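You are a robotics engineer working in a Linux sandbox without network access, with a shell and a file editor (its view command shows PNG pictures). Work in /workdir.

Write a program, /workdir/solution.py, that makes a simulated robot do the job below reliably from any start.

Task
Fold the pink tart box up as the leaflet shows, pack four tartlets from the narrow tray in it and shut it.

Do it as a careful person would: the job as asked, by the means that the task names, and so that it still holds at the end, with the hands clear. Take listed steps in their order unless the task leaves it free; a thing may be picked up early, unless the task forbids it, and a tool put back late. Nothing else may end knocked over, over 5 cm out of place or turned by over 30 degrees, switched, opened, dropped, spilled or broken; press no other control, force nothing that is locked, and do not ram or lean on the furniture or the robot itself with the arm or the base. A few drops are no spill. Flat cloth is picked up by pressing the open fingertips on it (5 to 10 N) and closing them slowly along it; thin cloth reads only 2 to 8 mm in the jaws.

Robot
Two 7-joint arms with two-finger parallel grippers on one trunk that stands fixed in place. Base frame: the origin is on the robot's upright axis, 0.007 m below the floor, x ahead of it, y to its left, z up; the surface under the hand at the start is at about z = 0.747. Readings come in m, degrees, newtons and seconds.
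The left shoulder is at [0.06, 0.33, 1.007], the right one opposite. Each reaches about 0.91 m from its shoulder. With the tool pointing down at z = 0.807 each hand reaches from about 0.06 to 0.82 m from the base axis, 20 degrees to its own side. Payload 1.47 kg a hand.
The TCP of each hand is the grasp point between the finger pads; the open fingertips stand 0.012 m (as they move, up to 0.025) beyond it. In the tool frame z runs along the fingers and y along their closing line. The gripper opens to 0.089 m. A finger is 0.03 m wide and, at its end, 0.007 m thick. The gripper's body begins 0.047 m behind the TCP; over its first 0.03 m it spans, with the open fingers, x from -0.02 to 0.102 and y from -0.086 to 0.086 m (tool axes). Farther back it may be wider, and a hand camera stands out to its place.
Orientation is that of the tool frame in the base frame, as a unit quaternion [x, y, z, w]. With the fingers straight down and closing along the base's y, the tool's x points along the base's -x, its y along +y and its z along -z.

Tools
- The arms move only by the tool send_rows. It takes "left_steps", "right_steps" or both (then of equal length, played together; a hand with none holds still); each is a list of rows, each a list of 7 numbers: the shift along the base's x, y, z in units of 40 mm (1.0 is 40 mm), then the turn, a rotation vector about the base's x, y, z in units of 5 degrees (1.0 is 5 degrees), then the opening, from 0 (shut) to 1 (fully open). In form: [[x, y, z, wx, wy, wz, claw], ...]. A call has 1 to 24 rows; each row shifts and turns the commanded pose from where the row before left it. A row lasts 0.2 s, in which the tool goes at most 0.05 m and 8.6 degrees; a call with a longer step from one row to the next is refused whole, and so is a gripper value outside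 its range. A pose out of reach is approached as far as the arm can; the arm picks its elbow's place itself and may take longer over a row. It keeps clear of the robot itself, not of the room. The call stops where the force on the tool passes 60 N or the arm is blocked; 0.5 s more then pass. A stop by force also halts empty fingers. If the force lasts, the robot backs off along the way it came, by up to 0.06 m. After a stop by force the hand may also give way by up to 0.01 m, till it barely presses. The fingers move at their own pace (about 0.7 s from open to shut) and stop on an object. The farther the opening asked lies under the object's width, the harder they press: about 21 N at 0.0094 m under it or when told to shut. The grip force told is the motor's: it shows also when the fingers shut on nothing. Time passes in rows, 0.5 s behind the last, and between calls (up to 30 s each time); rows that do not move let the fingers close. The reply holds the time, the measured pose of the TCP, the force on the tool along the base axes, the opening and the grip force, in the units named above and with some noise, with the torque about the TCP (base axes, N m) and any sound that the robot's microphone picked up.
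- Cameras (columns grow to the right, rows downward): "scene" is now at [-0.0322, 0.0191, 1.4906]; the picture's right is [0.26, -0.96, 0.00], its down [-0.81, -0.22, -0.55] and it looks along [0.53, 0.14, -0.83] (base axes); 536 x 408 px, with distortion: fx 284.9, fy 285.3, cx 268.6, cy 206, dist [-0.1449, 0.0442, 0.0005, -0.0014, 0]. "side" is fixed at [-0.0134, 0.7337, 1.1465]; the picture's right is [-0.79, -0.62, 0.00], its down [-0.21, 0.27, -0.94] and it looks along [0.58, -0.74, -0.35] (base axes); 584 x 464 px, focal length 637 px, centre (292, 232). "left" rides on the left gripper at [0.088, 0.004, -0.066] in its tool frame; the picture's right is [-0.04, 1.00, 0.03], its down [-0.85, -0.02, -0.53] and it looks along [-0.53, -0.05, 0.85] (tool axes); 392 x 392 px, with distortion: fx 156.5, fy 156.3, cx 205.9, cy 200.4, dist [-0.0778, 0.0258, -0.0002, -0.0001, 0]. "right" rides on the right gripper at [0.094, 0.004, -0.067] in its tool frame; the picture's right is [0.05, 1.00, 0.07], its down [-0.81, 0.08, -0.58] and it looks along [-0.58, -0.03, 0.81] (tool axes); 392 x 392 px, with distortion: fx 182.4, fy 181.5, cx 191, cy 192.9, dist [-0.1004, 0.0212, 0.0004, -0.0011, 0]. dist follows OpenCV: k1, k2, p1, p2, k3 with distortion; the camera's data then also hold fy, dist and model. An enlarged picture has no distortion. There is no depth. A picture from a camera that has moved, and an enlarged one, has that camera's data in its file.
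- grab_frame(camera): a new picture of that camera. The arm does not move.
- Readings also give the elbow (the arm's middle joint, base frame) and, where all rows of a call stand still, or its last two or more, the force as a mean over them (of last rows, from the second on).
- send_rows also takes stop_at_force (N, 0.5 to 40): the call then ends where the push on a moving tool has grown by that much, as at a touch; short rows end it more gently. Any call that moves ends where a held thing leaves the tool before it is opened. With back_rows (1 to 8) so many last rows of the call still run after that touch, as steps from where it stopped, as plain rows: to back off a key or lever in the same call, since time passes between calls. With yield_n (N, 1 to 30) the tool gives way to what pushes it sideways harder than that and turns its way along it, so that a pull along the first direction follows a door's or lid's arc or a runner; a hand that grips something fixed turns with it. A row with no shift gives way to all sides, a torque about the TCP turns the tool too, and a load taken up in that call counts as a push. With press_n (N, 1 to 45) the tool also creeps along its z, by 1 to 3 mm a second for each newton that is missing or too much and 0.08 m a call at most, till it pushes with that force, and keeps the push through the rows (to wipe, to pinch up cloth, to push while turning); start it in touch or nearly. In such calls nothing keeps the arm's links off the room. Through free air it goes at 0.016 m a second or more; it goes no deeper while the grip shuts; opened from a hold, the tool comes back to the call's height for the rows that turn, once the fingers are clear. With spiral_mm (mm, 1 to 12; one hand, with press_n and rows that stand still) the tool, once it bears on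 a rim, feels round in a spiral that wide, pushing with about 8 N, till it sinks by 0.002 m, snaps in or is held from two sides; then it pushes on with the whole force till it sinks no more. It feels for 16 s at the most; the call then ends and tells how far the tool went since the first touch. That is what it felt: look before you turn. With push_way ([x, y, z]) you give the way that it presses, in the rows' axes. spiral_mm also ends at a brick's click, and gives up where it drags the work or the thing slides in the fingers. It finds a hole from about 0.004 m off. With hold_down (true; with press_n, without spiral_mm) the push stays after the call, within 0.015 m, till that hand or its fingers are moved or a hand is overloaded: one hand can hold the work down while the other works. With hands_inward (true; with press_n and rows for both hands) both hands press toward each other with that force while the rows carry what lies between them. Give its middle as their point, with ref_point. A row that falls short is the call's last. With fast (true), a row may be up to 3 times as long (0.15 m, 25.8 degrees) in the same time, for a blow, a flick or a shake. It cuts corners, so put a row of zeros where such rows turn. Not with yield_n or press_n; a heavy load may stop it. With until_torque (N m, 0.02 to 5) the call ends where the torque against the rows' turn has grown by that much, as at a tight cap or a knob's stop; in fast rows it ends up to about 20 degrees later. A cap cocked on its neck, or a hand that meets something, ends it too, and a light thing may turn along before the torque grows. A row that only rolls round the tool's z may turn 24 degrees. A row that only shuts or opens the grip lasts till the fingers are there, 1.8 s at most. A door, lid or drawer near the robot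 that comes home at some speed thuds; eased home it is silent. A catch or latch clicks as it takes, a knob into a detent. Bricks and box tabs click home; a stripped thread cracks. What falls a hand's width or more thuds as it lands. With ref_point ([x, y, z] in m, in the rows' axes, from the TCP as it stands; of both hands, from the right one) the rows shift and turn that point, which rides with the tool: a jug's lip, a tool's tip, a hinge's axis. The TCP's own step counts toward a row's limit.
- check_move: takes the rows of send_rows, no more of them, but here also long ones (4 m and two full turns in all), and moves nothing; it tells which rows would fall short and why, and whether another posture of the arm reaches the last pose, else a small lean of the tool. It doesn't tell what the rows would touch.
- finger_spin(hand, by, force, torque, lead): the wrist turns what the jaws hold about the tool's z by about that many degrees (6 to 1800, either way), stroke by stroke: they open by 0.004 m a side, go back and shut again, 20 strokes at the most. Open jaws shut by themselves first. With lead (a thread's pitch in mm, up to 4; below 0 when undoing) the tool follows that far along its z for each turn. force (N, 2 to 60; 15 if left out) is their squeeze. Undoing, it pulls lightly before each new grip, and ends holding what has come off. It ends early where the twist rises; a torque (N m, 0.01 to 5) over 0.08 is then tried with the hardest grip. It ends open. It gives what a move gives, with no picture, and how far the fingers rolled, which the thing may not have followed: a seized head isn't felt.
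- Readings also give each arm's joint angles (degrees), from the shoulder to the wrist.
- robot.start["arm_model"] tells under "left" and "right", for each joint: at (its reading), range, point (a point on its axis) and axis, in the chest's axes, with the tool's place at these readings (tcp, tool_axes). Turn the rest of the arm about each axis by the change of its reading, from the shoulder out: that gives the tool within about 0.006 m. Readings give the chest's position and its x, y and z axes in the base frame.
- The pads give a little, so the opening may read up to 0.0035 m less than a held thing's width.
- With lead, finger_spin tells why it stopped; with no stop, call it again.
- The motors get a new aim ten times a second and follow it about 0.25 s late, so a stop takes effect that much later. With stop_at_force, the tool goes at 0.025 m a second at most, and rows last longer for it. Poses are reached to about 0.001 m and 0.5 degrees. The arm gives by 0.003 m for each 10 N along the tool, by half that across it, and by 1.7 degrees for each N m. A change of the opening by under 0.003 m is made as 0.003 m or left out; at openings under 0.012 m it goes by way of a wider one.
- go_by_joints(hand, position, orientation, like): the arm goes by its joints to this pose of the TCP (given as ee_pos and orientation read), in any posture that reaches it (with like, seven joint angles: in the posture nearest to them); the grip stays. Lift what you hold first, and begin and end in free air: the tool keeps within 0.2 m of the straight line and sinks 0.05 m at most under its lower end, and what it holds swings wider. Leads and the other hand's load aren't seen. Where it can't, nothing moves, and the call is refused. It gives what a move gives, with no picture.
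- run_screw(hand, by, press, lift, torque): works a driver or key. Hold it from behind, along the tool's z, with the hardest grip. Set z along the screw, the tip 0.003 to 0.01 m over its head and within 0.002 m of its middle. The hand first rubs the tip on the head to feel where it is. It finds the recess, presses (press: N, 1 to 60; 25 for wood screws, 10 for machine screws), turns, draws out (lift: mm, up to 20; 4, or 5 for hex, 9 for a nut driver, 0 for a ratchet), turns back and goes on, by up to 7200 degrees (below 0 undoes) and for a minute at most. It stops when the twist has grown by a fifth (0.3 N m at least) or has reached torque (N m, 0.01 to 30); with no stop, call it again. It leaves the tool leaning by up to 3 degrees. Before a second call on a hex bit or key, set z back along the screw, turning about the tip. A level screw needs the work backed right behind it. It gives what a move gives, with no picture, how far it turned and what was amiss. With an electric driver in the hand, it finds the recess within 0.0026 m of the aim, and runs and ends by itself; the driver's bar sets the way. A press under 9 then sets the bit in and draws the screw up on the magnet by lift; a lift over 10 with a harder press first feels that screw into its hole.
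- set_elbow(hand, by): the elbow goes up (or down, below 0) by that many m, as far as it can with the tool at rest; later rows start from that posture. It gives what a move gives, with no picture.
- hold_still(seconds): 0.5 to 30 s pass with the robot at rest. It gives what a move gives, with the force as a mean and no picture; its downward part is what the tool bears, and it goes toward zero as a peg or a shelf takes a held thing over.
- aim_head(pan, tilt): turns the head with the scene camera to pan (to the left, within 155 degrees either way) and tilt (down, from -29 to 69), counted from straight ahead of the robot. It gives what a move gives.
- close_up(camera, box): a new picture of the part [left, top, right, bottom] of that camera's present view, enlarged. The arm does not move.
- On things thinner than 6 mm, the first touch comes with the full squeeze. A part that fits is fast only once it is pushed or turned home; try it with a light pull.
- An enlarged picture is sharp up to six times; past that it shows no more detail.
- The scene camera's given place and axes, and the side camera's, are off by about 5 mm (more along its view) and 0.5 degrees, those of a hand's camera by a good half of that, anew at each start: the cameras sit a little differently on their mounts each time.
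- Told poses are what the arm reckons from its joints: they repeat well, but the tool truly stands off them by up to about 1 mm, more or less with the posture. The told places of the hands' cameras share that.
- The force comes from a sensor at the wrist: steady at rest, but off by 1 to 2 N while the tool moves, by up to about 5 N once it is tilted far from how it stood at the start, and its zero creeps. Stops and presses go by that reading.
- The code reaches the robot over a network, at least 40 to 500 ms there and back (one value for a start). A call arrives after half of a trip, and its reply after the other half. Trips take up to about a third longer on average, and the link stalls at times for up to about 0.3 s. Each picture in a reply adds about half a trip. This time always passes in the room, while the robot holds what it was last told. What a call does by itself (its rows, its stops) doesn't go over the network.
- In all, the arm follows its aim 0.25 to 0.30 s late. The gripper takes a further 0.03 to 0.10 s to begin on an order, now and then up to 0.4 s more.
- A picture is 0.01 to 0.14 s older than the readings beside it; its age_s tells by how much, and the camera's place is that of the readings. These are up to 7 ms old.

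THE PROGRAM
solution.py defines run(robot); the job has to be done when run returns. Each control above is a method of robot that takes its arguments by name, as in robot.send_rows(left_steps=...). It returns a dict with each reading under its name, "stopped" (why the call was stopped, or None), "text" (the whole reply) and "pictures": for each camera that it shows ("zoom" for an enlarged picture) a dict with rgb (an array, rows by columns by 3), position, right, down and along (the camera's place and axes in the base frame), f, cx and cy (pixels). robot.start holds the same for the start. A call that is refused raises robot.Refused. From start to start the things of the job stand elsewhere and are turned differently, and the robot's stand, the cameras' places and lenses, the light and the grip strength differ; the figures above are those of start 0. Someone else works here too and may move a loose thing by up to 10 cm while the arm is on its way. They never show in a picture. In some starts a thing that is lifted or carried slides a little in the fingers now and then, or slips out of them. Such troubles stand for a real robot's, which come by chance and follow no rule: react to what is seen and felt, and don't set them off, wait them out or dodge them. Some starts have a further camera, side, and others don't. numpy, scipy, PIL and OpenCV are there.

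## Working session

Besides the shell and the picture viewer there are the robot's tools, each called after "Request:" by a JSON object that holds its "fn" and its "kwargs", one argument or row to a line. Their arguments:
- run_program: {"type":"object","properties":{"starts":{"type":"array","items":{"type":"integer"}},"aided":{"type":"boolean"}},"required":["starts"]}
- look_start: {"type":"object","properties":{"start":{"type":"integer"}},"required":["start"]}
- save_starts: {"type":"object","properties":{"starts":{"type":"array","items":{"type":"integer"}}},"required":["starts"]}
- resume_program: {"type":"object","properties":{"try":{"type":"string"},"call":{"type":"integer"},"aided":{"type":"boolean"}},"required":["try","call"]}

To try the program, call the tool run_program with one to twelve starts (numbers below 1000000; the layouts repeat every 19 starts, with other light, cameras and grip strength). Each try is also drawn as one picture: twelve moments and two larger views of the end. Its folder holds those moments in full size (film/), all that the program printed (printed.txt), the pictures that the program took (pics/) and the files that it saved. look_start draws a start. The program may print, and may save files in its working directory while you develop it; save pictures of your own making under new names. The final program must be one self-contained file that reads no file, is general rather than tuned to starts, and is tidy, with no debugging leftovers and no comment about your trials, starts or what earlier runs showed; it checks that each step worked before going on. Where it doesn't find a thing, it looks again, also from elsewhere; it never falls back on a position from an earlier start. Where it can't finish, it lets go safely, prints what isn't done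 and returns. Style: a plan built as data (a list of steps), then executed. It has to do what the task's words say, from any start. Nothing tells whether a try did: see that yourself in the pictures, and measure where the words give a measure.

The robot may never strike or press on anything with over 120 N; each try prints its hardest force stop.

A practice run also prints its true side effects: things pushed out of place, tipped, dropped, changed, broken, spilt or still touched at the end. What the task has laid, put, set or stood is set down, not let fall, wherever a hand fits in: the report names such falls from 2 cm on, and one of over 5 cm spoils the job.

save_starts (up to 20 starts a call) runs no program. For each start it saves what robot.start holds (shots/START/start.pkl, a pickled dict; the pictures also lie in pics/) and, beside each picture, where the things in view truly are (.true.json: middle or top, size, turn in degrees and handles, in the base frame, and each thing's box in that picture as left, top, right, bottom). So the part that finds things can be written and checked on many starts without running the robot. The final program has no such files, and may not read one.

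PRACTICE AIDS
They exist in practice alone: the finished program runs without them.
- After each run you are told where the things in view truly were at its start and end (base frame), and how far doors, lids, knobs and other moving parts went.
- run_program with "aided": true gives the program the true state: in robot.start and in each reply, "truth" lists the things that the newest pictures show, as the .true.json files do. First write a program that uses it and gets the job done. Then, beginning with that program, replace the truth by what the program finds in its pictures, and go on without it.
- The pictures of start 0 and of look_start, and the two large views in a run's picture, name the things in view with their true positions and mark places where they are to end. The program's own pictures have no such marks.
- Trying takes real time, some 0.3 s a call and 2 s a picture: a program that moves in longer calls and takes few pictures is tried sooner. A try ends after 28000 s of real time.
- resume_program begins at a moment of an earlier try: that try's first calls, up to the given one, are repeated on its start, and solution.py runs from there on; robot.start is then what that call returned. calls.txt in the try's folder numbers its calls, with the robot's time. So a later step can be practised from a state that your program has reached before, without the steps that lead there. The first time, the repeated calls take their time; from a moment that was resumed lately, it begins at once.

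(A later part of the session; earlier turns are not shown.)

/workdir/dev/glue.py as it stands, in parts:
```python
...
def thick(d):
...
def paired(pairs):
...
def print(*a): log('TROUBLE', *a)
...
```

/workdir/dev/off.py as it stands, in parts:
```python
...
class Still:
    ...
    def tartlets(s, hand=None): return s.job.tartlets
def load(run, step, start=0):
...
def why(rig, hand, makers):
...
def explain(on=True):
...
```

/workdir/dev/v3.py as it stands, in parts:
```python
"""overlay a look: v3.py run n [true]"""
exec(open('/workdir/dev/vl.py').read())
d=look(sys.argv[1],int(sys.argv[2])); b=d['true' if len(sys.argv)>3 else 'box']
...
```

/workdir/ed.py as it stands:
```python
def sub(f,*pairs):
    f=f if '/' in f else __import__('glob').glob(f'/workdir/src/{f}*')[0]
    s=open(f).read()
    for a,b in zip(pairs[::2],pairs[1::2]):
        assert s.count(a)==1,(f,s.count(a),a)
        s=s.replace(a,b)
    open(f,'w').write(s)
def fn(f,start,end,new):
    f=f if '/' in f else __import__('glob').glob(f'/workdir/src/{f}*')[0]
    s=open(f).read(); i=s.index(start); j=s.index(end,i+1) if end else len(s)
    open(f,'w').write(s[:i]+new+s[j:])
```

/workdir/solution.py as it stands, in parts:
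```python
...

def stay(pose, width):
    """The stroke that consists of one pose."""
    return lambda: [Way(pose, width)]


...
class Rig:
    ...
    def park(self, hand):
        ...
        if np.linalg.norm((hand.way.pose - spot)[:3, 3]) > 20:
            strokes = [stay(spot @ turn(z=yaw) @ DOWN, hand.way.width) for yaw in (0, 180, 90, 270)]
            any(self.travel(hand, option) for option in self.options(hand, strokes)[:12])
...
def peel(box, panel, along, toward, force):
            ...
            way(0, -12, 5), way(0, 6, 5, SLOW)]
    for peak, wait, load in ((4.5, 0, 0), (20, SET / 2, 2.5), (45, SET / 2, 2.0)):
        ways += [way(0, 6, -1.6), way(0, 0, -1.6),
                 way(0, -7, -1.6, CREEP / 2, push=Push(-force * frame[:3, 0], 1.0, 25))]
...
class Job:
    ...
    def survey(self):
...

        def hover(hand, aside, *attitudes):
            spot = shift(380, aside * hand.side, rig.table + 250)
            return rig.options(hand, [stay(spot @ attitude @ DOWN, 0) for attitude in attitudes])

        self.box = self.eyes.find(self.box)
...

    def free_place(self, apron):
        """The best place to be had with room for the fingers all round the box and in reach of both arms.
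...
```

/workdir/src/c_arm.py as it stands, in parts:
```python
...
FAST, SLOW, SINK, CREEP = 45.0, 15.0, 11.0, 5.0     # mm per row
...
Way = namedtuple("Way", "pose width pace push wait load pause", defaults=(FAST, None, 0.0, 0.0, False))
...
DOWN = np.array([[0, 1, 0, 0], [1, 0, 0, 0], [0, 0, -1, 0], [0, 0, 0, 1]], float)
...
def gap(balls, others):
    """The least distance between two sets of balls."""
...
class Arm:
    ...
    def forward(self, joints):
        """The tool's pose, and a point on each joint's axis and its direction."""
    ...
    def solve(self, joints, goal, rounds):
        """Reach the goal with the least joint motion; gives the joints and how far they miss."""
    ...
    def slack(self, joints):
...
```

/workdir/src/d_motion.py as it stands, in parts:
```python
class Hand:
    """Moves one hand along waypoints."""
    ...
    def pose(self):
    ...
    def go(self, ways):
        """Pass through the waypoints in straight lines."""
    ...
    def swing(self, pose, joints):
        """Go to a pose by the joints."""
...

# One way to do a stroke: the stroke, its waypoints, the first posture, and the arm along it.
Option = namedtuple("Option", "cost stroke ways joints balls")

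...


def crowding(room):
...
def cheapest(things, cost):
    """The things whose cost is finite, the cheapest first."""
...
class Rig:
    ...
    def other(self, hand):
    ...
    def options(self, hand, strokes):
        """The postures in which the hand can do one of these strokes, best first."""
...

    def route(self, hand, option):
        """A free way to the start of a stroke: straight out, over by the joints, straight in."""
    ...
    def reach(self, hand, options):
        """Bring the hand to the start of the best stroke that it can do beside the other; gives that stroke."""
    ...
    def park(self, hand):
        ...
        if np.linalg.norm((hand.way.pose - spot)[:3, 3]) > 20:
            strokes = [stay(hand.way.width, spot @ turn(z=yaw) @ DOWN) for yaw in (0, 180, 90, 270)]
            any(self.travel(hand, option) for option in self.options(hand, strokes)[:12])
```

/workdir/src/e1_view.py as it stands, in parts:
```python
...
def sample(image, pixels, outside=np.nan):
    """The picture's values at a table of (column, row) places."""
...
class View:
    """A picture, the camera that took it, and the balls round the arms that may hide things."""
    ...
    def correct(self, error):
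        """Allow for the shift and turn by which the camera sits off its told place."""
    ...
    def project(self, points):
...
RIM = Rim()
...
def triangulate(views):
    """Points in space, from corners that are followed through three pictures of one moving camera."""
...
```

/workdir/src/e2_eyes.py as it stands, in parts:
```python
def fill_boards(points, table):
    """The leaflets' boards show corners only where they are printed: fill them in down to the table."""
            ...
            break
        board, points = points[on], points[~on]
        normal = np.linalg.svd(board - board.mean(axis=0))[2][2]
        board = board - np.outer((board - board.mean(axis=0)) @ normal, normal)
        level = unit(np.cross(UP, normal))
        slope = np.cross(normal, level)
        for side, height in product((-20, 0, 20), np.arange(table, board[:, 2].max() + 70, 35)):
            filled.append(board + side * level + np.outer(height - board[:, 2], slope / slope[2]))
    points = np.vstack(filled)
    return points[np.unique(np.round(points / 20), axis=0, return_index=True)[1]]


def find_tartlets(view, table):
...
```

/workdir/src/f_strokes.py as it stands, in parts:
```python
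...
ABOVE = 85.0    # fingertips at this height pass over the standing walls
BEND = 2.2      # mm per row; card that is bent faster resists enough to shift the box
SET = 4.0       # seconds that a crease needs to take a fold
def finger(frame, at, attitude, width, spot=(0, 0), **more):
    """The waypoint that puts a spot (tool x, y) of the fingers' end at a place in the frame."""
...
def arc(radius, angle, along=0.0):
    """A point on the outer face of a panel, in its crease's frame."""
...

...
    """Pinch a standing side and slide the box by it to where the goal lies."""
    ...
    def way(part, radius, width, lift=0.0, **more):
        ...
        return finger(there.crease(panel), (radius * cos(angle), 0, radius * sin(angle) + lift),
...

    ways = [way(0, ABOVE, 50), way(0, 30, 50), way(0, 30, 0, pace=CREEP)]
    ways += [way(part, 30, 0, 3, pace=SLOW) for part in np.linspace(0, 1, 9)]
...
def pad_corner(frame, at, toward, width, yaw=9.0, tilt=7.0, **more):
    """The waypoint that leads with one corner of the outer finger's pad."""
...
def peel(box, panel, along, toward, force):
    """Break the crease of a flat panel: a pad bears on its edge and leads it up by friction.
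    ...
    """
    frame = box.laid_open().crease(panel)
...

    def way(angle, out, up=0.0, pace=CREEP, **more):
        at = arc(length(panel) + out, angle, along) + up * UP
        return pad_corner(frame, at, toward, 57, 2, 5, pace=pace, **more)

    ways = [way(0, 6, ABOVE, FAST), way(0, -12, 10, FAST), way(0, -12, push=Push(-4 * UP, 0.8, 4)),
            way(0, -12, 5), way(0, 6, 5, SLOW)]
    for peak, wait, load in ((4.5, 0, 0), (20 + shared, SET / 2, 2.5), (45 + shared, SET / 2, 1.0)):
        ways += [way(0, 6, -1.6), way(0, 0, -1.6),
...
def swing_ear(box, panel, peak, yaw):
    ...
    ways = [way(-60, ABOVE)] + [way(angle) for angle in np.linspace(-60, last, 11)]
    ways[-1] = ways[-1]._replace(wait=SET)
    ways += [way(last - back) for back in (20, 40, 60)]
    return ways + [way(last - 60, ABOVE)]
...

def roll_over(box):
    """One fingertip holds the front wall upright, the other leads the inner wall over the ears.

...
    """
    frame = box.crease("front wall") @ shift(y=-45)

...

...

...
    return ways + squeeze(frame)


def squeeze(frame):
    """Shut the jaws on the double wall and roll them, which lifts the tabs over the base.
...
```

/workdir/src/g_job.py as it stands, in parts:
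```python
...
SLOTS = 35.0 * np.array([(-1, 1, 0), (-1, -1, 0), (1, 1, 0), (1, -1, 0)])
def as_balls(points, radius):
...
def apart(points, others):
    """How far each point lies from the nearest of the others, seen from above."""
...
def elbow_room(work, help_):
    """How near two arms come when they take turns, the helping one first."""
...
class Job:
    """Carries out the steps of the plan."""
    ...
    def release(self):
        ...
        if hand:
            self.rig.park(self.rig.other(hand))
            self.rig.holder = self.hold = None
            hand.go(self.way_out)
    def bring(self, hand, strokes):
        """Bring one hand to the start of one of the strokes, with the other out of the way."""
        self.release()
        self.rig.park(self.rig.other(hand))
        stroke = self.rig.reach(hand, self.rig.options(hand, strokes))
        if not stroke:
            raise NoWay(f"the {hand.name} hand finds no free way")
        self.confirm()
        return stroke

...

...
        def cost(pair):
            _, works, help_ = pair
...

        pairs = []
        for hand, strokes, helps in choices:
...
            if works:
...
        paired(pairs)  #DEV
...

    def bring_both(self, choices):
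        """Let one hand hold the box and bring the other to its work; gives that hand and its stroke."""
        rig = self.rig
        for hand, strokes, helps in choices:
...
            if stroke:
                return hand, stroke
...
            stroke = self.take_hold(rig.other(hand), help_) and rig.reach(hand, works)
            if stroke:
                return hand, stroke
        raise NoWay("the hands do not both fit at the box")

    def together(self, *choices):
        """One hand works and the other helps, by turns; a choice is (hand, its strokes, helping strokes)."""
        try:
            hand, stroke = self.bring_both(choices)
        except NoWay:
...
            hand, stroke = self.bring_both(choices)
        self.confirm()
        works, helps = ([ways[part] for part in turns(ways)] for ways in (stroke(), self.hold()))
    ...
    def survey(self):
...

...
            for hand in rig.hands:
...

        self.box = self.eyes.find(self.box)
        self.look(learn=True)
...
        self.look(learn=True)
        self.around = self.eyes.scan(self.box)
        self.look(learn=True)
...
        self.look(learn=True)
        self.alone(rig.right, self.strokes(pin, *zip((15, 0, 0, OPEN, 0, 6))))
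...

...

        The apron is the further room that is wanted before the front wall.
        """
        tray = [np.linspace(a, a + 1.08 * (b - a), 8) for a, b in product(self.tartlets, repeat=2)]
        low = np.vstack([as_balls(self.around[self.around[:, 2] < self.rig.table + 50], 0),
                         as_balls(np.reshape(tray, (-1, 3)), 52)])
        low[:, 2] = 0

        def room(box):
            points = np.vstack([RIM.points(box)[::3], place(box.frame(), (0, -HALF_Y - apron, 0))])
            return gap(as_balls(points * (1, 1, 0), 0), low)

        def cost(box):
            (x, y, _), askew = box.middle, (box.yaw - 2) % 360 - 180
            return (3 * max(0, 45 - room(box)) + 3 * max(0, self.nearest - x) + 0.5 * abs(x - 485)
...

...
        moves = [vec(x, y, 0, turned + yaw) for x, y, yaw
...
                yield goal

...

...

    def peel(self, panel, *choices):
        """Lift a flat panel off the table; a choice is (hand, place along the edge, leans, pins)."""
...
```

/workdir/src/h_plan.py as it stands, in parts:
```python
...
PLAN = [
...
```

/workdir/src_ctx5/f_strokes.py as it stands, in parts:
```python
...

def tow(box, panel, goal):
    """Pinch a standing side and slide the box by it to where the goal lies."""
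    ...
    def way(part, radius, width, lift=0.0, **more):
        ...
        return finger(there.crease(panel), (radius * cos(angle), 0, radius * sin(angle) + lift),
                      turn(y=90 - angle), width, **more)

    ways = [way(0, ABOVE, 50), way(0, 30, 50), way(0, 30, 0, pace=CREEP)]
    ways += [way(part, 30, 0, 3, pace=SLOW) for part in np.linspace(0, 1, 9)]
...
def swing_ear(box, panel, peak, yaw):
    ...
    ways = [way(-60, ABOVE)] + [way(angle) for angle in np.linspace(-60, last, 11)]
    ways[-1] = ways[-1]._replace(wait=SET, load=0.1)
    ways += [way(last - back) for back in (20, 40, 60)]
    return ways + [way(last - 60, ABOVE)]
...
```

View /workdir/v/o.png

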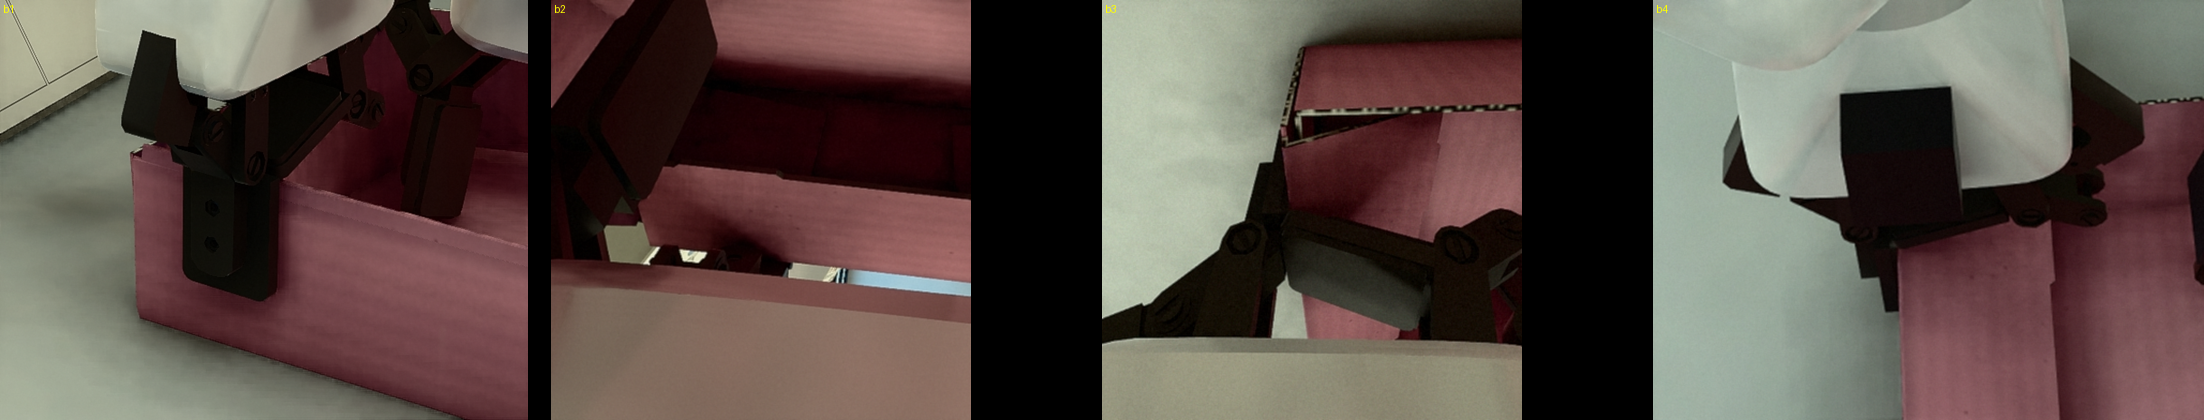

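```bash
cd /workdir && python3 - <<'E'
from ed import *
fn('src/f_strokes.py','def roll_over(box):','def squeeze(frame):','''def roll_over(box):
    """One fingertip holds the front wall upright, the other leads the inner wall over the ears.

    That one never slides outward on the card, for it would curl up.
    """
    frame = box.crease("front wall") @ shift(y=-45)

    def nudge(x, z, lean, width, pace=CREEP):
        return finger(frame, (x, 0, z), turn(y=lean), width, (0, width / 2), pace=pace)

    def lead(slope, height):
        outer = arc(height, 88)
        x, _, z = arc(WALL + 4, 88) + arc(np.interp(slope, (143, 238), (42, 39)), slope) - outer
        return nudge(outer[0], outer[2], heading((-x, z)), np.hypot(x, z), BEND)

    ways = [nudge(70, ABOVE, 30, 0, FAST), nudge(70, 36, 30, 0, FAST), nudge(35, 39, 48, 24), nudge(8, 46, 50, 32)]
    ways += [lead(*state) for state in ((143, 46), (163, 43), (180, 40), (195, 36), (210, 30), (225, 25), (238, 21))]
    return ways + squeeze(frame)


''')
sub('src/f_strokes.py','''    ways[-1] = ways[-1]._replace(wait=SET, load=0.1)
''','''    ways[-1] = ways[-1]._replace(wait=SET)
''','''    for peak, wait, load in ((4.5, 0, 0), (20, SET / 2, 2.5), (45, SET / 2, 2.0)):
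''','''    for peak, wait, load in ((4.5, 0, 0), (20 + more, SET / 2, 2.5), (45 + more, SET / 2, 1.0)):
''','''    frame = box.laid_open().crease(panel)

    def way(angle, out, up=0.0, pace=CREEP, **more):
        at = arc(length(panel) + out, angle, along) + up * UP
        return pad_corner(frame, at, toward, 57, 2, 5, pace=pace, **more)
''','''    frame = box.laid_open().crease(panel)
    shared = 12 * (PANELS[panel].parent == "wall top")      # what the crease next to it takes up

    def way(angle, out, up=0.0, pace=CREEP, **more):
        at = arc(length(panel) + out, angle, along) + up * UP
        return pad_corner(frame, at, toward, 57, 2, 5, pace=pace, **more)
''','(20 + more, SET / 2, 2.5), (45 + more,','(20 + shared, SET / 2, 2.5), (45 + shared,',
'def tow(box, panel, goal):','def tow(box, lean, panel, goal):','''                      turn(y=90 - angle), width, **more)

    ways = [way(0, ABOVE, 50)''','''                      turn(y=90 - angle) @ turn(x=lean), width, **more)

    ways = [way(0, ABOVE, 50)''')
sub('src/g_job.py','''        def hover(hand, aside, *attitudes):
            spot = shift(380, aside * hand.side, rig.table + 250)
            return rig.options(hand, [stay(spot @ attitude @ DOWN, 0) for attitude in attitudes])
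''','''        def hover(asides, *attitudes):
            for hand in rig.hands:
                spots = [shift(380, aside * hand.side, rig.table + 250) for aside in asides]
                strokes = [stay(0, *[spot @ attitude @ DOWN for spot in spots]) for attitude in attitudes]
                if not rig.reach(hand, rig.options(hand, strokes)):
                    raise NoWay(f"the {hand.name} hand cannot look over the table")
''','''        for hand in rig.hands:
            rig.reach(hand, hover(hand, 160, turn(y=-20) @ turn(z=90)))
''','''        hover((140, 215), turn(y=-20) @ turn(z=90))
''','''        for hand in rig.hands:
            rig.reach(hand, hover(hand, 200, turn(), turn(z=180)))
''','''        hover([200], turn(), turn(z=180))
''')
sub('src/d_motion.py','''def stay(pose, width):
    """The stroke that consists of one pose."""
    return lambda: [Way(pose, width)]
''','''def stay(width, *poses):
    """The stroke that consists of fixed poses."""
    return lambda: [Way(pose, width) for pose in poses]
''','stay(spot @ turn(z=yaw) @ DOWN, hand.way.width)','stay(hand.way.width, spot @ turn(z=yaw) @ DOWN)')
fn('src/g_job.py','    def bring_both(self, choices):','        self.confirm()\n        works, helps','''    def pairs(self, choices):
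        """The ways for one hand to hold the box that leave the other room for its work, best first."""
        def cost(pair):
            _, works, help_ = pair
            return help_.cost + min(work.cost + crowding(elbow_room(work, help_)) for work in works)

        pairs = []
        for hand, strokes, helps in choices:
            works = self.rig.options(hand, strokes)[:24]
            if works:
                pairs += product([hand], [works], self.rig.options(self.rig.other(hand), helps)[:40])
        paired(pairs)  #DEV
        return cheapest(pairs, cost)

    def bring_both(self, choices):
        """Let one hand hold the box and bring the other to its work; gives that hand and its stroke."""
        rig = self.rig
        for hand, strokes, helps in choices:
            stroke = rig.holder is rig.other(hand) and self.hold in helps and rig.reach(hand, rig.options(hand, strokes))
            if stroke:
                return hand, stroke
        for hand, works, help_ in self.pairs(choices)[:6]:
            stroke = self.take_hold(rig.other(hand), help_) and rig.reach(hand, works)
            if stroke:
                return hand, stroke
        raise NoWay("the hands do not both fit at the box")

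    def together(self, *choices):
        """One hand works and the other helps, by turns; a choice is (hand, its strokes, helping strokes)."""
        try:
            hand, stroke = self.bring_both(choices)
        except NoWay:
            self.move_box(goal for goal in self.free_places() if self.box.distance(goal) > 15 and self.fits(goal, choices))
            hand, stroke = self.bring_both(choices)
''')
fn('src/g_job.py','    def free_place(self, apron):','    def peel(self','''    def free_places(self, apron=0.0):
        """Places that the box can be slid to; first those with room all round and in easy reach.

        The apron is the further room that is wanted before the front wall.
        """
        tray = [np.linspace(a, a + 1.08 * (b - a), 8) for a, b in product(self.tartlets, repeat=2)]
        low = np.vstack([as_balls(self.around[self.around[:, 2] < self.rig.table + 50], 0),
                         as_balls(np.reshape(tray, (-1, 3)), 52)])
        low[:, 2] = 0

        def room(box):
            points = np.vstack([RIM.points(box)[::3], place(box.frame(), (0, -HALF_Y - apron, 0))])
            return gap(as_balls(points * (1, 1, 0), 0), low)

        def cost(box):
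            (x, y, _), askew = box.middle, (box.yaw - 2) % 360 - 180
            return (3 * max(0, 45 - room(box)) + 3 * max(0, self.nearest - x) + 0.5 * abs(x - 485)
                    + 0.4 * abs(y + 30) + 3 * abs(askew) + 0.05 * box.distance(here))

        here, given = self.box, []
        turned = (182 - here.yaw + 180) % 360 - 180
        moves = [vec(x, y, 0, turned + yaw) for x, y, yaw
                 in product(range(-120, 181, 15), range(-100, 281, 20), (-16, -8, -4, 0, 4, 8, 16))]
        least = min(8, room(here) - 2)
        for move in sorted(moves, key=lambda move: cost(here.changed(move))):
            goal = here.changed(move)
            if (len(given) < 40 and all(goal.distance(other) > 22 for other in given)
                    and all(room(here.changed(part * move)) > least for part in np.linspace(0.1, 1, 7))):
                given.append(goal)
                yield goal

    def fits(self, goal, choices):
        """Whether the hands would have room for their work if the box lay at the goal."""
        here, self.box = self.box, goal
        pairs = self.pairs(choices)
        self.box = here
        return bool(pairs)

    def move_box(self, goals):
        """Tow the box to the first of the goals that a hand can take it to; tells whether it is there."""
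        sides = [side for side in ("near side", "far side") if self.box.angle[side] > 60]
        for goal in goals:
            if self.box.distance(goal) <= 15:
                return True
            strokes = self.strokes(tow, (0, -20, 20, 40), sides, [goal])
            for hand in self.rig.hands[::-1]:
                if self.rig.options(hand, strokes):
                    self.alone(hand, strokes)
                    self.box = goal
                    return self.look() < 25
        return False

    def make_room(self, apron=0.0):
        return self.move_box(self.free_places(apron))

''')
E
python3 dev/p1.py 79 0,1,3,6,7 1 2>&1 | cut -c1-250 | tail
```

```text
0 ['9:the tabs did not click', '16:the tartlet is not where it should be', '17:the tartlet is not where it should be', '18:the tartlet is not where it should be', '19:the tartlet is not where it should be'] [437. -48. 748.] 199 -> [482. -28. 748.] 18
1 ['9:the tabs did not click', '16:the left hand finds no free way', '17:the left hand finds no free way', '18:the left hand finds no free way', '19:the left hand finds no free way'] [ 572. -134.  736.] 170 -> [ 497. -154.  736.] 182
3 ['9:the hands do not both fit at the box', '13:the hands do not both fit at the box', '16:the tartlet is not where it should be', '17:the tartlet is not where it should be', '18:the tartlet is not where it should be', '19:the tartlet is not where i
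6 ['3:the hands do not both fit at the box', '9:the tabs did not click', '16:the tartlet is not where it should be', '17:the tartlet is not where it should be', '18:the tartlet is not where it should be', '19:the tartlet is not where it should be'] [
7 ['9:the tabs did not click', '16:the tartlet is not where it should be', '17:the tartlet is not where it should be', '18:the tartlet is not where it should be', '19:the tartlet is not where it should be'] [547.  29. 743.] 201 -> [502. -31. 743.] 18
```

```bash
cd /workdir && cat > dev/p1.py <<'E'
"""offline planner test: p1.py run start[,start..] [first step] [last]"""
import sys
exec(open('/workdir/dev/off.py').read())
explain()
class Heard(list):
    def __contains__(s,k): return True
Job.sight=lambda s,h,spot: spot
Hand.grip_gently=lambda s: 48.
_fits=Job.fits
def fits(s,goal,choices):
    s.searched=1; keep=s.rig.asked; r=_fits(s,goal,choices); s.rig.asked=keep; return r
Job.fits=fits
def chain(job,rig,f,first,last,verbose=True):
    global log
    out=[]; rig.heard=Heard()
    for i,(name,act,args,_) in list(enumerate(PLAN))[first:last+1]:
        t=time.time(); rig.asked=[]; seen=[]; job.searched=0; b=job.box
        log=lambda *a: seen.append(a) or not verbose or len(seen)>2 or 'pairs' not in a[0] or print('   ',*a)
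        try:
            if act is Job.pack:
                k=np.argmin(job.blocked().any(0)); act(job,*args); S=place(job.box.frame(),SLOTS)
                job.tartlets[np.argmax(np.where(apart(job.tartlets,S)>13,job.tartlets[:,0],0))]=S[k]+22*UP; job.look()
            elif not act(job,*args): out.append(f'{i}:False')
            if b.distance(job.box)>1: out.append(f'{i}{"?"*job.searched}>{job.box.middle[0]:.0f},{job.box.middle[1]:.0f},{job.box.yaw:.0f}')
            if verbose: print(i,name,f'{time.time()-t:.1f}s',job.box.middle.round(),round(job.box.yaw))
        except Trouble as e:
            out.append(f'{i}:FAIL'); 
            if verbose:
                print(i,name,'TROUBLE',e)
                for h,m,n in rig.asked[-4:]:
                    if m and len(m[0]())>1: print('    ',h.name,m[0].shape.__name__,n,len(m[0]())); why(rig,h,m) if n<4 else 0
            if act is Job.pack: break
    return out
if __name__=='__main__':
    first=int(sys.argv[3]) if len(sys.argv)>3 else 1; last=int(sys.argv[4]) if len(sys.argv)>4 else 99
    for s in sys.argv[2].split(','):
        r,_,s=s.rpartition(':'); t=time.time()
        job,rig,f=load(int(r or sys.argv[1]),first-1,int(s)); b=job.box
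        print(s,b.middle[:2].round(),round(b.yaw),*chain(job,rig,f,first,last,',' not in sys.argv[2]),f'({time.time()-t:.0f}s)',flush=True)
E
python3 dev/p1.py 79 3 1 13 2>&1 | cut -c1-200 | tail -32 > /tmp/a & python3 dev/p1.py 79 6 1 3 2>&1 | cut -c1-200 | tail -12;  python3 dev/p1.py 79 1 9 16 2>&1 | cut -c1-200 | tail -10; wait; cat /tmp/a
```

```text
    pairs 2.3 left peel(0,-1,8) pin(20,-56,0,89,90) gap 29.0
1 raise the near side 1.1s [ 346. -263.  747.] 180
2 make room round the blank 2.5s [ 436. -283.  747.] 182
    pairs 5.4 right peel(0,-1,8) pin(-20,56,0,89,90)f gap 37.0
    pairs 3.2 right peel(0,-1,8) pin(-20,56,0,89,90)f gap 37.0
3 raise the far side TROUBLE the hands do not both fit at the box
     left peel 0 35
       left 0 False reach=-154@0 slack=-69@20 table=-1@20
       left 1 True reach=-155@12 slack=-74@32 table=-16@12
     right peel 11 35
     left pin 18 3
6 [ 346. -263.] 180 2>436,-283,182 3:FAIL (9s)
15 make room before the box 1.9s [ 498. -116.  736.] 182
16 pack tartlet 1 TROUBLE the left hand finds no free way
     left carry 0 9
       left 0 False reach=-255@0 slack=-46@7 things=-11@2
       left 1 True reach=-278@1 slack=-51@0 things=-24@2
       left 2 False reach=-271@0 slack=-49@0 things=-16@2
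       left 3 True reach=-221@0 slack=-46@7 things=-26@3
       left 4 False reach=-247@1 slack=-14@7 things=-5@2
       left 5 True reach=-288@0 slack=-56@0 things=-19@3
1 [ 498. -216.] 182 10>498,-116,182 16:FAIL (18s)
    pairs 5.1 left swing_ear(150,90)f pin(20,0,35) gap 23.0
6 turn in the near front ear 1.4s [ 449. -315.  737.] 178
    pairs 5.0 left swing_ear(150,90)f pin(20,0,35) gap 23.0
    pairs 5.5 left swing_ear(150,90)f pin(20,0,35) gap 23.0
7 turn in the far front ear 7.8s [ 404. -215.  737.] 182
    pairs 6.8 left raise_wall(55,56,1) pin(20,0,35) gap 18.0
8 raise the front wall 2.6s [ 404. -215.  737.] 182
    pairs 12.8 left roll_over()f seat_tabs(28,-45) gap 24.0
    pairs 12.7 left roll_over()f seat_tabs(28,-25) gap 15.0
9 lock the inner wall over the ears TROUBLE the hands do not both fit at the box
     right tow 70 16
     left roll_over 4 23
     right seat_tabs 3 10
       right 0 False slack=6@9
       right 1 True slack=-0@4 mast=10@5
       right 2 False slack=-4@4 mast=-1@5
       right 3 True slack=-4@4
       right 4 False slack=11@0 table=4@2
       right 5 True slack=-4@4 mast=1@5
10 make room round the lid 1.6s [ 404. -155.  737.] 182
    pairs 2.1 right peel(0,1,8) pin(-20,0,-30) gap 181.0
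11 raise the back wall and the lid 1.3s [ 404. -155.  737.] 182
    pairs 9.3 right peel(88,1,8)f pin(-40,-34,205,56) gap 20.0
    pairs 9.9 right peel(88,1,8)f pin(-40,-34,205,56) gap 20.0
12 fold the near wing 6.8s [ 404. -195.  737.] 182
    pairs 5.7 right peel(-88,-1,8) pin(-40,22,205,56) gap 13.0
    pairs 5.1 right peel(-88,-1,8) pin(-40,22,205,56) gap 13.0
13 fold the far wing TROUBLE the hands do not both fit at the box
     right tow 76 16
     right peel 12 35
     left pin 35 3
3 [ 449. -175.] 158 2>404,-215,182 4?>449,-315,178 7?>404,-215,182 9:FAIL 12?>404,-195,182 13:FAIL (55s)
```

```bash
cd /workdir && cat > dev/m1.py <<'E'
"""top view of what a survey found: m1.py run:start ..."""
exec(open('/workdir/dev/vl.py').read())
ims=[]
for a in sys.argv[1:]:
    r,s,*k=map(int,a.split(':')); job,rig,f=load(r,k[0] if k else 0,s); st=pickle.load(open(f'/workdir/runs/{r:03d}_start{s}/s00.pkl','rb')); v=thick(st['wide'])
    x,y=np.mgrid[950:150:-2.5,550:-700:-2.5]; g=np.stack([x,y,0*x+rig.table],-1); im=sample(v.rgb,v.project(g),0)
    px=lambda p:(int((550-p[1])/2.5),int((950-p[0])/2.5))
    for p in sorted(job.around.tolist(),key=lambda p:-p[2]): h=(p[2]-rig.table)/250; cv2.circle(im,px(p),1,(255*h,255*(h<.2),255*(1-h)),-1)
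    for p in job.tartlets: cv2.circle(im,px(p),10,(255,0,0))
    for p in RIM.points(job.box): cv2.circle(im,px(p),0,(0,0,0))
    cv2.putText(im,a,(3,310),0,.5,(255,255,0)); cv2.line(im,px((0,rig.wall)),px((990,rig.wall)),(255,0,0)); ims.append(im)
ims+=[0*im]*(-len(ims)%3); Image.fromarray(np.vstack([np.hstack(ims[i:i+3]) for i in range(0,len(ims),3)])).save('v/m.png')
E
python3 dev/m1.py 79:0 79:1 79:3 79:6 79:7 48:12
```

```text
Traceback (most recent call last):
  File "/workdir/dev/m1.py", line 8, in <module>
    for p in sorted(job.around.tolist(),key=lambda p:-p[2]): h=(p[2]-rig.table)/250; cv2.circle(im,px(p),1,(255*h,255*(h<.2),255*(1-h)),-1)
                                                                                     ~~~~~~~~~~^^^^^^^^^^^^^^^^^^^^^^^^^^^^^^^^^^^^^^^^^^^^
cv2.error: OpenCV(4.12.0) :-1: error: (-5:Bad argument) in function 'circle'
> Overload resolution failed:
>  - Scalar value for argument 'color' is not numeric
>  - Scalar value for argument 'color' is not numeric
```

View /workdir/v/m.png

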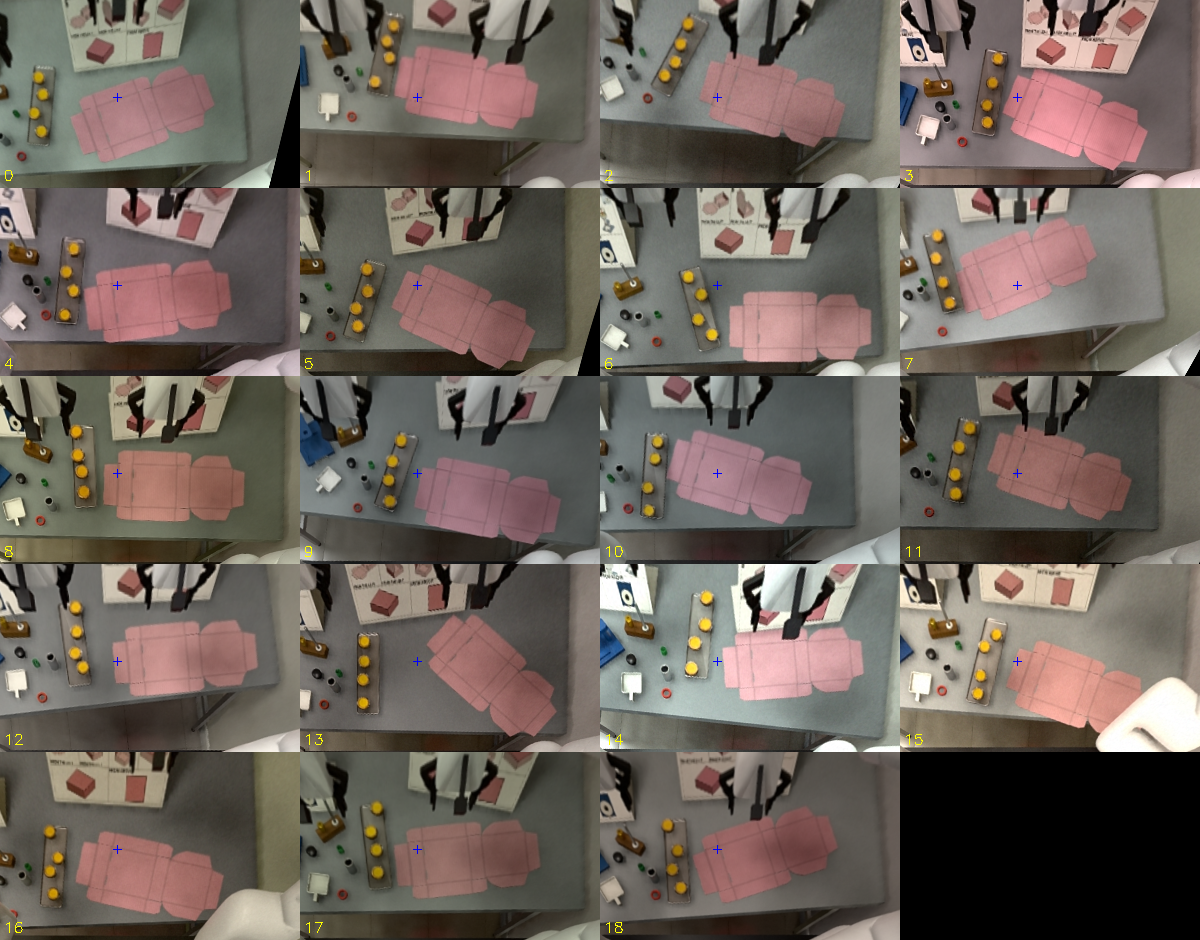

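```bash
cd /workdir && sed -i 's/h=(p\[2\]-rig.table)\/250;/h=float(p[2]-rig.table)\/250;/' dev/m1.py && python3 dev/m1.py 79:0 79:1 79:3 79:6 79:7 48:12
```

```text
(no output)
```

View /workdir/v/m.png

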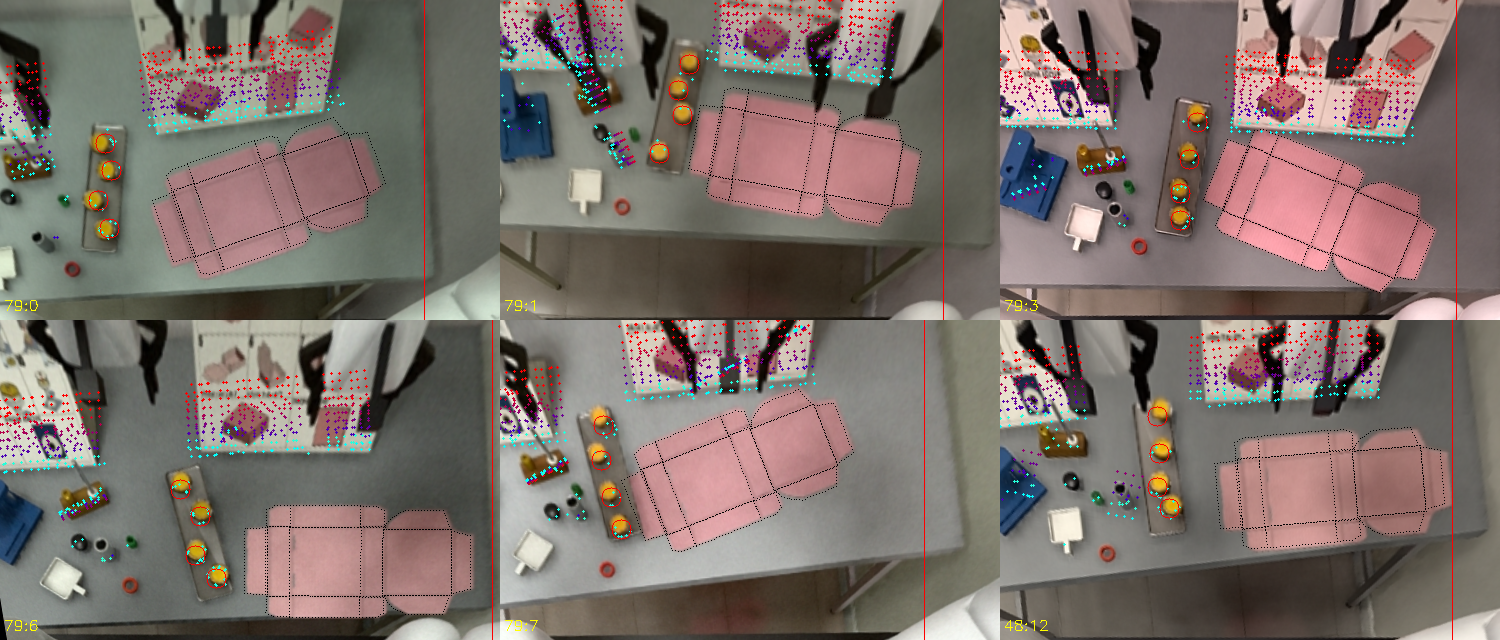

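```bash
cd /workdir && python3 - <<'E'
from ed import *
fn('src/d_motion.py','    def route(self, hand, option):',None,'''    def stands(self, hand):
        """Postures high over the hand's own side of the table, to wait in or to pass through."""
        spots = [shift(x, hand.side * y, self.table + z) for x, y, z in STANDS]
        return self.options(hand, [stay(hand.way.width, spot @ turn(z=yaw) @ DOWN)
                                   for spot in spots for yaw in (0, 180, 90, 270)])

    def route(self, hand, option, stands=()):
        """A free way to the start of a stroke: straight out, over by the joints, straight in.

        It is a list of poses with their postures, and may lead through one of the stands.
        """
        others = self.other(hand).balls

        def room(joints, width):
            balls = hand.arm.balls(joints, width)
            return np.column_stack([self.room(balls), gap(balls, self.card), gap(balls, others)])

        def exits(joints, way):
            found = []
            for back, out, up in EXITS:
                by, track = vec(-back, hand.side * out, up), [joints[None]]
                for part in np.linspace(0, 1, 7)[1:]:
                    reached, miss = hand.arm.solve(track[-1], shift(*part * by) @ way.pose, 6)
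                    track.append(reached)
                rooms = room(np.vstack(track), max(way.width, hand.way.width))
                if miss[0] < 1 and hand.arm.slack(reached)[0] > 3 and (rooms > np.minimum(10, rooms[0] - 3)).all():
                    found.append((shift(*by) @ way.pose, reached[0]))
            return found

        def free(before, after):
            track = np.linspace(before[1], after[1], int(np.abs(after[1] - before[1]).max() / 4) + 6)
            path = hand.arm.forward(track)[0][:, :3, 3]
            stray = np.linalg.norm(path - np.linspace(path[0], path[-1], len(path)), axis=1).max()
            if stray > 150 or path[[0, -1], 2].min() - path[:, 2].min() > 35:
                return False
            rooms = room(track, hand.way.width)
            return (rooms > np.clip(rooms[[0, -1]].min(axis=0) - 1, 3, 15)).all()

        if gap(option.balls[0], others) < 3:
            return None
        outs, ins = exits(hand.joints, hand.way), exits(option.joints, option.ways[0])
        for i, k in sorted(np.ndindex(len(outs), len(ins)), key=sum):
            if free(outs[i], ins[k]):
                return [outs[i], ins[k]]
        for stand in stands:
            via = stand.ways[0].pose, stand.joints
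            out, over = (next((end for end in ends if free(end, via)), None) for ends in (outs, ins))
            if out and over:
                return [out, via, over]
        return None

    def travel(self, hand, option, stands=()):
        """Bring the hand to the start of a stroke, if there is a free way."""
        route = self.route(hand, option, stands)
        if route is None:
            return False
        if not np.allclose(route[0][0], hand.way.pose):
            hand.go([Way(route[0][0], hand.way.width)])
        try:
            for pose, joints in route[1:]:
                hand.swing(pose, joints)
        except self.robot.Refused:
            return False
        first = option.ways[0]
        if not np.allclose(hand.way.pose, first.pose) or first.width != hand.way.width:
            hand.go([first])
        hand.tare = hand.force
        return True

    def reach(self, hand, options):
        """Bring the hand to the start of the best stroke that it can do beside the other; gives that stroke."""
        others = self.other(hand).balls
        options = cheapest(options, lambda option: option.cost + crowding(gap(option.balls, others).min()))[:8]
        if options and self.travel(hand, options[0]):
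            return options[0].stroke
        stands = options and self.stands(hand)
        return next((option.stroke for option in options if self.travel(hand, option, stands)), None)

    def park(self, hand, options=()):
        """Lift the hand out of the way, and well clear of these options of the other hand."""
        busy = np.vstack([self.other(hand).balls, *[option.balls[0] for option in options]])

        def cost(balls):
            return max(0, 110 - gap(balls, busy)) / 15

        if hand.pose[2, 3] < self.table + 270 or hand.side * hand.pose[1, 3] < 240 or cost(hand.balls) > 0:
            stands = cheapest(self.stands(hand), lambda stand: stand.cost + cost(stand.balls[0]))
            any(self.travel(hand, stand) for stand in stands[:30])


''')
sub('src/d_motion.py','''# One way to do a stroke:''','''# Steps (back, outward, up) that may take a hand clear of its work, and places (ahead, outward, up) to wait in.
EXITS = [(0, 0, 0), (0, 0, 60), (0, 90, 40), (60, 0, 110), (60, 90, 110), (0, 180, 110), (60, 180, 220), (80, 280, 160)]
STANDS = [(330, 320, 290), (300, 420, 330), (430, 430, 380), (230, 330, 440), (150, 440, 400)]

# One way to do a stroke:''')
sub('src/g_job.py','''        self.release()
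        self.rig.park(self.rig.other(hand))
        stroke = self.rig.reach(hand, self.rig.options(hand, strokes))
''','''        self.release()
        options = self.rig.options(hand, strokes)
        self.rig.park(self.rig.other(hand), options[:3])
        stroke = self.rig.reach(hand, options)
''','''        self.rig.park(self.rig.other(hand))
        if not self.rig.reach(hand, [option]):''','''        self.rig.park(self.rig.other(hand), [option])
        if not self.rig.reach(hand, [option]):''')
fn('src/e1_view.py','        board, points = points[on], points[~on]','    points = np.vstack(filled)','''        board, points = points[on], points[~on]
        normal = np.linalg.svd(board - board.mean(axis=0))[2][2]
        board = board - np.outer((board - board.mean(axis=0)) @ normal, normal)
        level = unit(np.cross(UP, normal))
        slope = np.cross(normal, level)
        # Print comes in tall columns; stray points and small things do not.
        column = np.abs(np.subtract.outer(board @ level, board @ level)) < 15
        board = board[(column.sum(axis=1) > 2) & (column & (board[:, 2] > table + 70)).any(axis=1)]
        for side, height in product((-14, 0, 14), np.arange(table, board[:, 2].max(initial=0) + 70, 35)):
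            filled.append(board + side * level + np.outer(height - board[:, 2], slope / slope[2]))
''')
E
ls runs/079_start1/pics | head -30; cat dev/e4.py | head -30
```

```text
000_left.json
000_left.png
000_right.json
000_right.png
000_scene.json
000_scene.png
000_side.json
000_side.png
002_scene.json
002_scene.png
004_scene.json
004_scene.png
005_zoom.json
005_zoom.png
006_left.json
006_left.png
007_right.json
007_right.png
013_zoom.json
013_zoom.png
014_left.json
014_left.png
015_right.json
015_right.png
016_left.json
016_left.png
019_left.json
019_left.png
023_left.json
023_left.png
import pickle
def run(robot):
    b=Bot(robot)
    O,B=boxframe(robot.start); X,Y,Z=B.T
    W=lambda x,y,z:O+B@A(x,y,z)
    c=robot.start['pictures']['right']; p,R=b.pose('right')
    cp=R.T@(c['position']-p); ca=R.T@c['along']
    R1=rot(Y,-1*np.degrees(np.arcsin(-ca[0]))*0.5)@frame(-UP,X)
    if (R1@ca)[2]>-0.9: R1=rot(Y,np.degrees(np.arcsin(-ca[0]))*0.5)@frame(-UP,X)
    b.go('right',W(0.04,0.06,0.42)-R1@cp,R1)
    b.take(robot.hold_still(seconds=1))
    b.cams={'right':robot.grab_frame(camera='right')['pictures']['right']}
    out=[b.cams['right']]
    for y in (-0.14,0.12,0.29):
        for x in (-0.08,0.08):
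            t=time.time(); r=b.zoom('right',W(x,y,0),0.11); out.append(r['pictures']['zoom']); print(time.time()-t,list(r),r['text'])
    pickle.dump(out,open('z.pkl','wb'))
    print(b.last['text'])
    p,R=b.pose('right')
    t=time.time()
    r=robot.go_by_joints(hand='right',position=[0.4,-0.2,0.95],orientation=list(Rot.from_matrix(frame(-UP,Y)).as_quat()),like=[20,-10,0,130,0,50,110]); print(time.time()-t,r['text'])
    r=robot.check_move(right_steps=[[5,0,0,0,0,0,1],[5,0,0,0,0,0,1]]); print({k:v for k,v in r.items() if k!='truth'})
    r=robot.check_move(right_steps=[[-1,5,3.4,0,0,0,1],[0,3,0,0,0,0,1],[0,1,0,0,0,0,1],[0,1,0,0,0,0,1],[0,1,0,0,0,0,1]]); print({k:v for k,v in r.items() if k!='truth'})Traceback (most recent call last):
  File "<stdin>", line 108, in <module>
  File "/workdir/ed.py", line 10, in fn
    s=open(f).read(); i=s.index(start); j=s.index(end,i+1) if end else len(s)
                        ~~~~~~~^^^^^^^
ValueError: substring not found
```

```bash
cd /workdir && grep -n "def fill_boards" src/*.py; python3 - <<'E'
from ed import *
fn('src/e2_eyes.py','        board, points = points[on], points[~on]','    points = np.vstack(filled)','''        board, points = points[on], points[~on]
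        normal = np.linalg.svd(board - board.mean(axis=0))[2][2]
        board = board - np.outer((board - board.mean(axis=0)) @ normal, normal)
        level = unit(np.cross(UP, normal))
        slope = np.cross(normal, level)
        # Print comes in tall columns; stray points and small things do not.
        column = np.abs(np.subtract.outer(board @ level, board @ level)) < 15
        board = board[(column.sum(axis=1) > 2) & (column & (board[:, 2] > table + 70)).any(axis=1)]
        for side, height in product((-14, 0, 14), np.arange(table, board[:, 2].max(initial=0) + 70, 35)):
            filled.append(board + side * level + np.outer(height - board[:, 2], slope / slope[2]))
''')
E
cat > dev/rescan.py <<'E'
"""redo the scan of saved runs with the present code and patch their states: rescan.py run:start ..."""
exec(open('/workdir/dev/vl.py').read())
import json
for a in sys.argv[1:]:
    r,s=map(int,a.split(':')); d=f'/workdir/runs/{r:03d}_start{s}'; job,rig,f=load(r,0,s); st=pickle.load(open(d+'/s00.pkl','rb')); P=[]
    for k,h in ((1,'left'),(2,'right')):
        V=[]
        for p in sorted(glob.glob(f'{d}/pics/*_{h}.png'))[3:7]:
            j=json.load(open(p[:-3]+'json')); j['rgb']=np.array(Image.open(p).convert('RGB')); V.append(View(j,k,np.zeros((0,4))).correct(st['eyes']['errors'][k]))
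        P+=[triangulate(V[:3]),triangulate(V[1:])]
    P=np.vstack(P); t=job.box.middle[2]; P=P[(apart(P,RIM.points(job.box))>12)&(P[:,2]>t+18)]
    A=fill_boards(P,t); print(a,len(P),len(job.around),len(A))
    for f in glob.glob(d+'/s??.pkl'):
        st=pickle.load(open(f,'rb')); st['job']['around']=A[apart(A,job.tartlets)>35]; st['rig']['things']=np.vstack([as_balls(st['job']['around'],4),as_balls(st['job']['tartlets']-15*UP,27)]); pickle.dump(st,open(f,'wb'))
E
python3 dev/rescan.py 79:0 79:1 79:3 79:6 79:7 48:12 && python3 dev/m1.py 79:0 79:1 79:3 79:6 79:7 48:12; python3 dev/p1.py 79 0,1,3 1 2>&1 | cut -c1-250 | tail & python3 dev/p1.py 79 6,7,48:12 1 2>&1 | cut -c1-250 | tail; wait
```

```text
src/e2_eyes.py:1:def fill_boards(points, table):
79:0 518 705 630
79:1 611 1024 910
79:3 707 866 751
79:6 703 661 559
79:7 576 758 666
48:12 598 851 802
6 [ 346. -263.] 180 2>421,-283,182 4?>466,-283,182 7?>436,-283,182 8?>451,-263,182 10>436,-183,182 15>481,-203,182 (50s)
7 [547.  29.] 201 2>502,-51,182 10>502,-31,182 (34s)
12 [ 527. -194.] 185 2>482,-174,182 10>482,-74,182 15>482,-134,182 (40s)
0 [437. -48.] 199 2>452,-48,182 10>482,-28,182 (31s)
1 [ 572. -134.] 170 2>497,-214,182 10>497,-114,182 16:FAIL (34s)
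3 [ 449. -175.] 158 2>419,-215,182 4?>464,-315,178 7?>419,-215,182 9?>419,-155,182 10>419,-115,182 12?>419,-195,182 15>464,-155,182 (72s)
```

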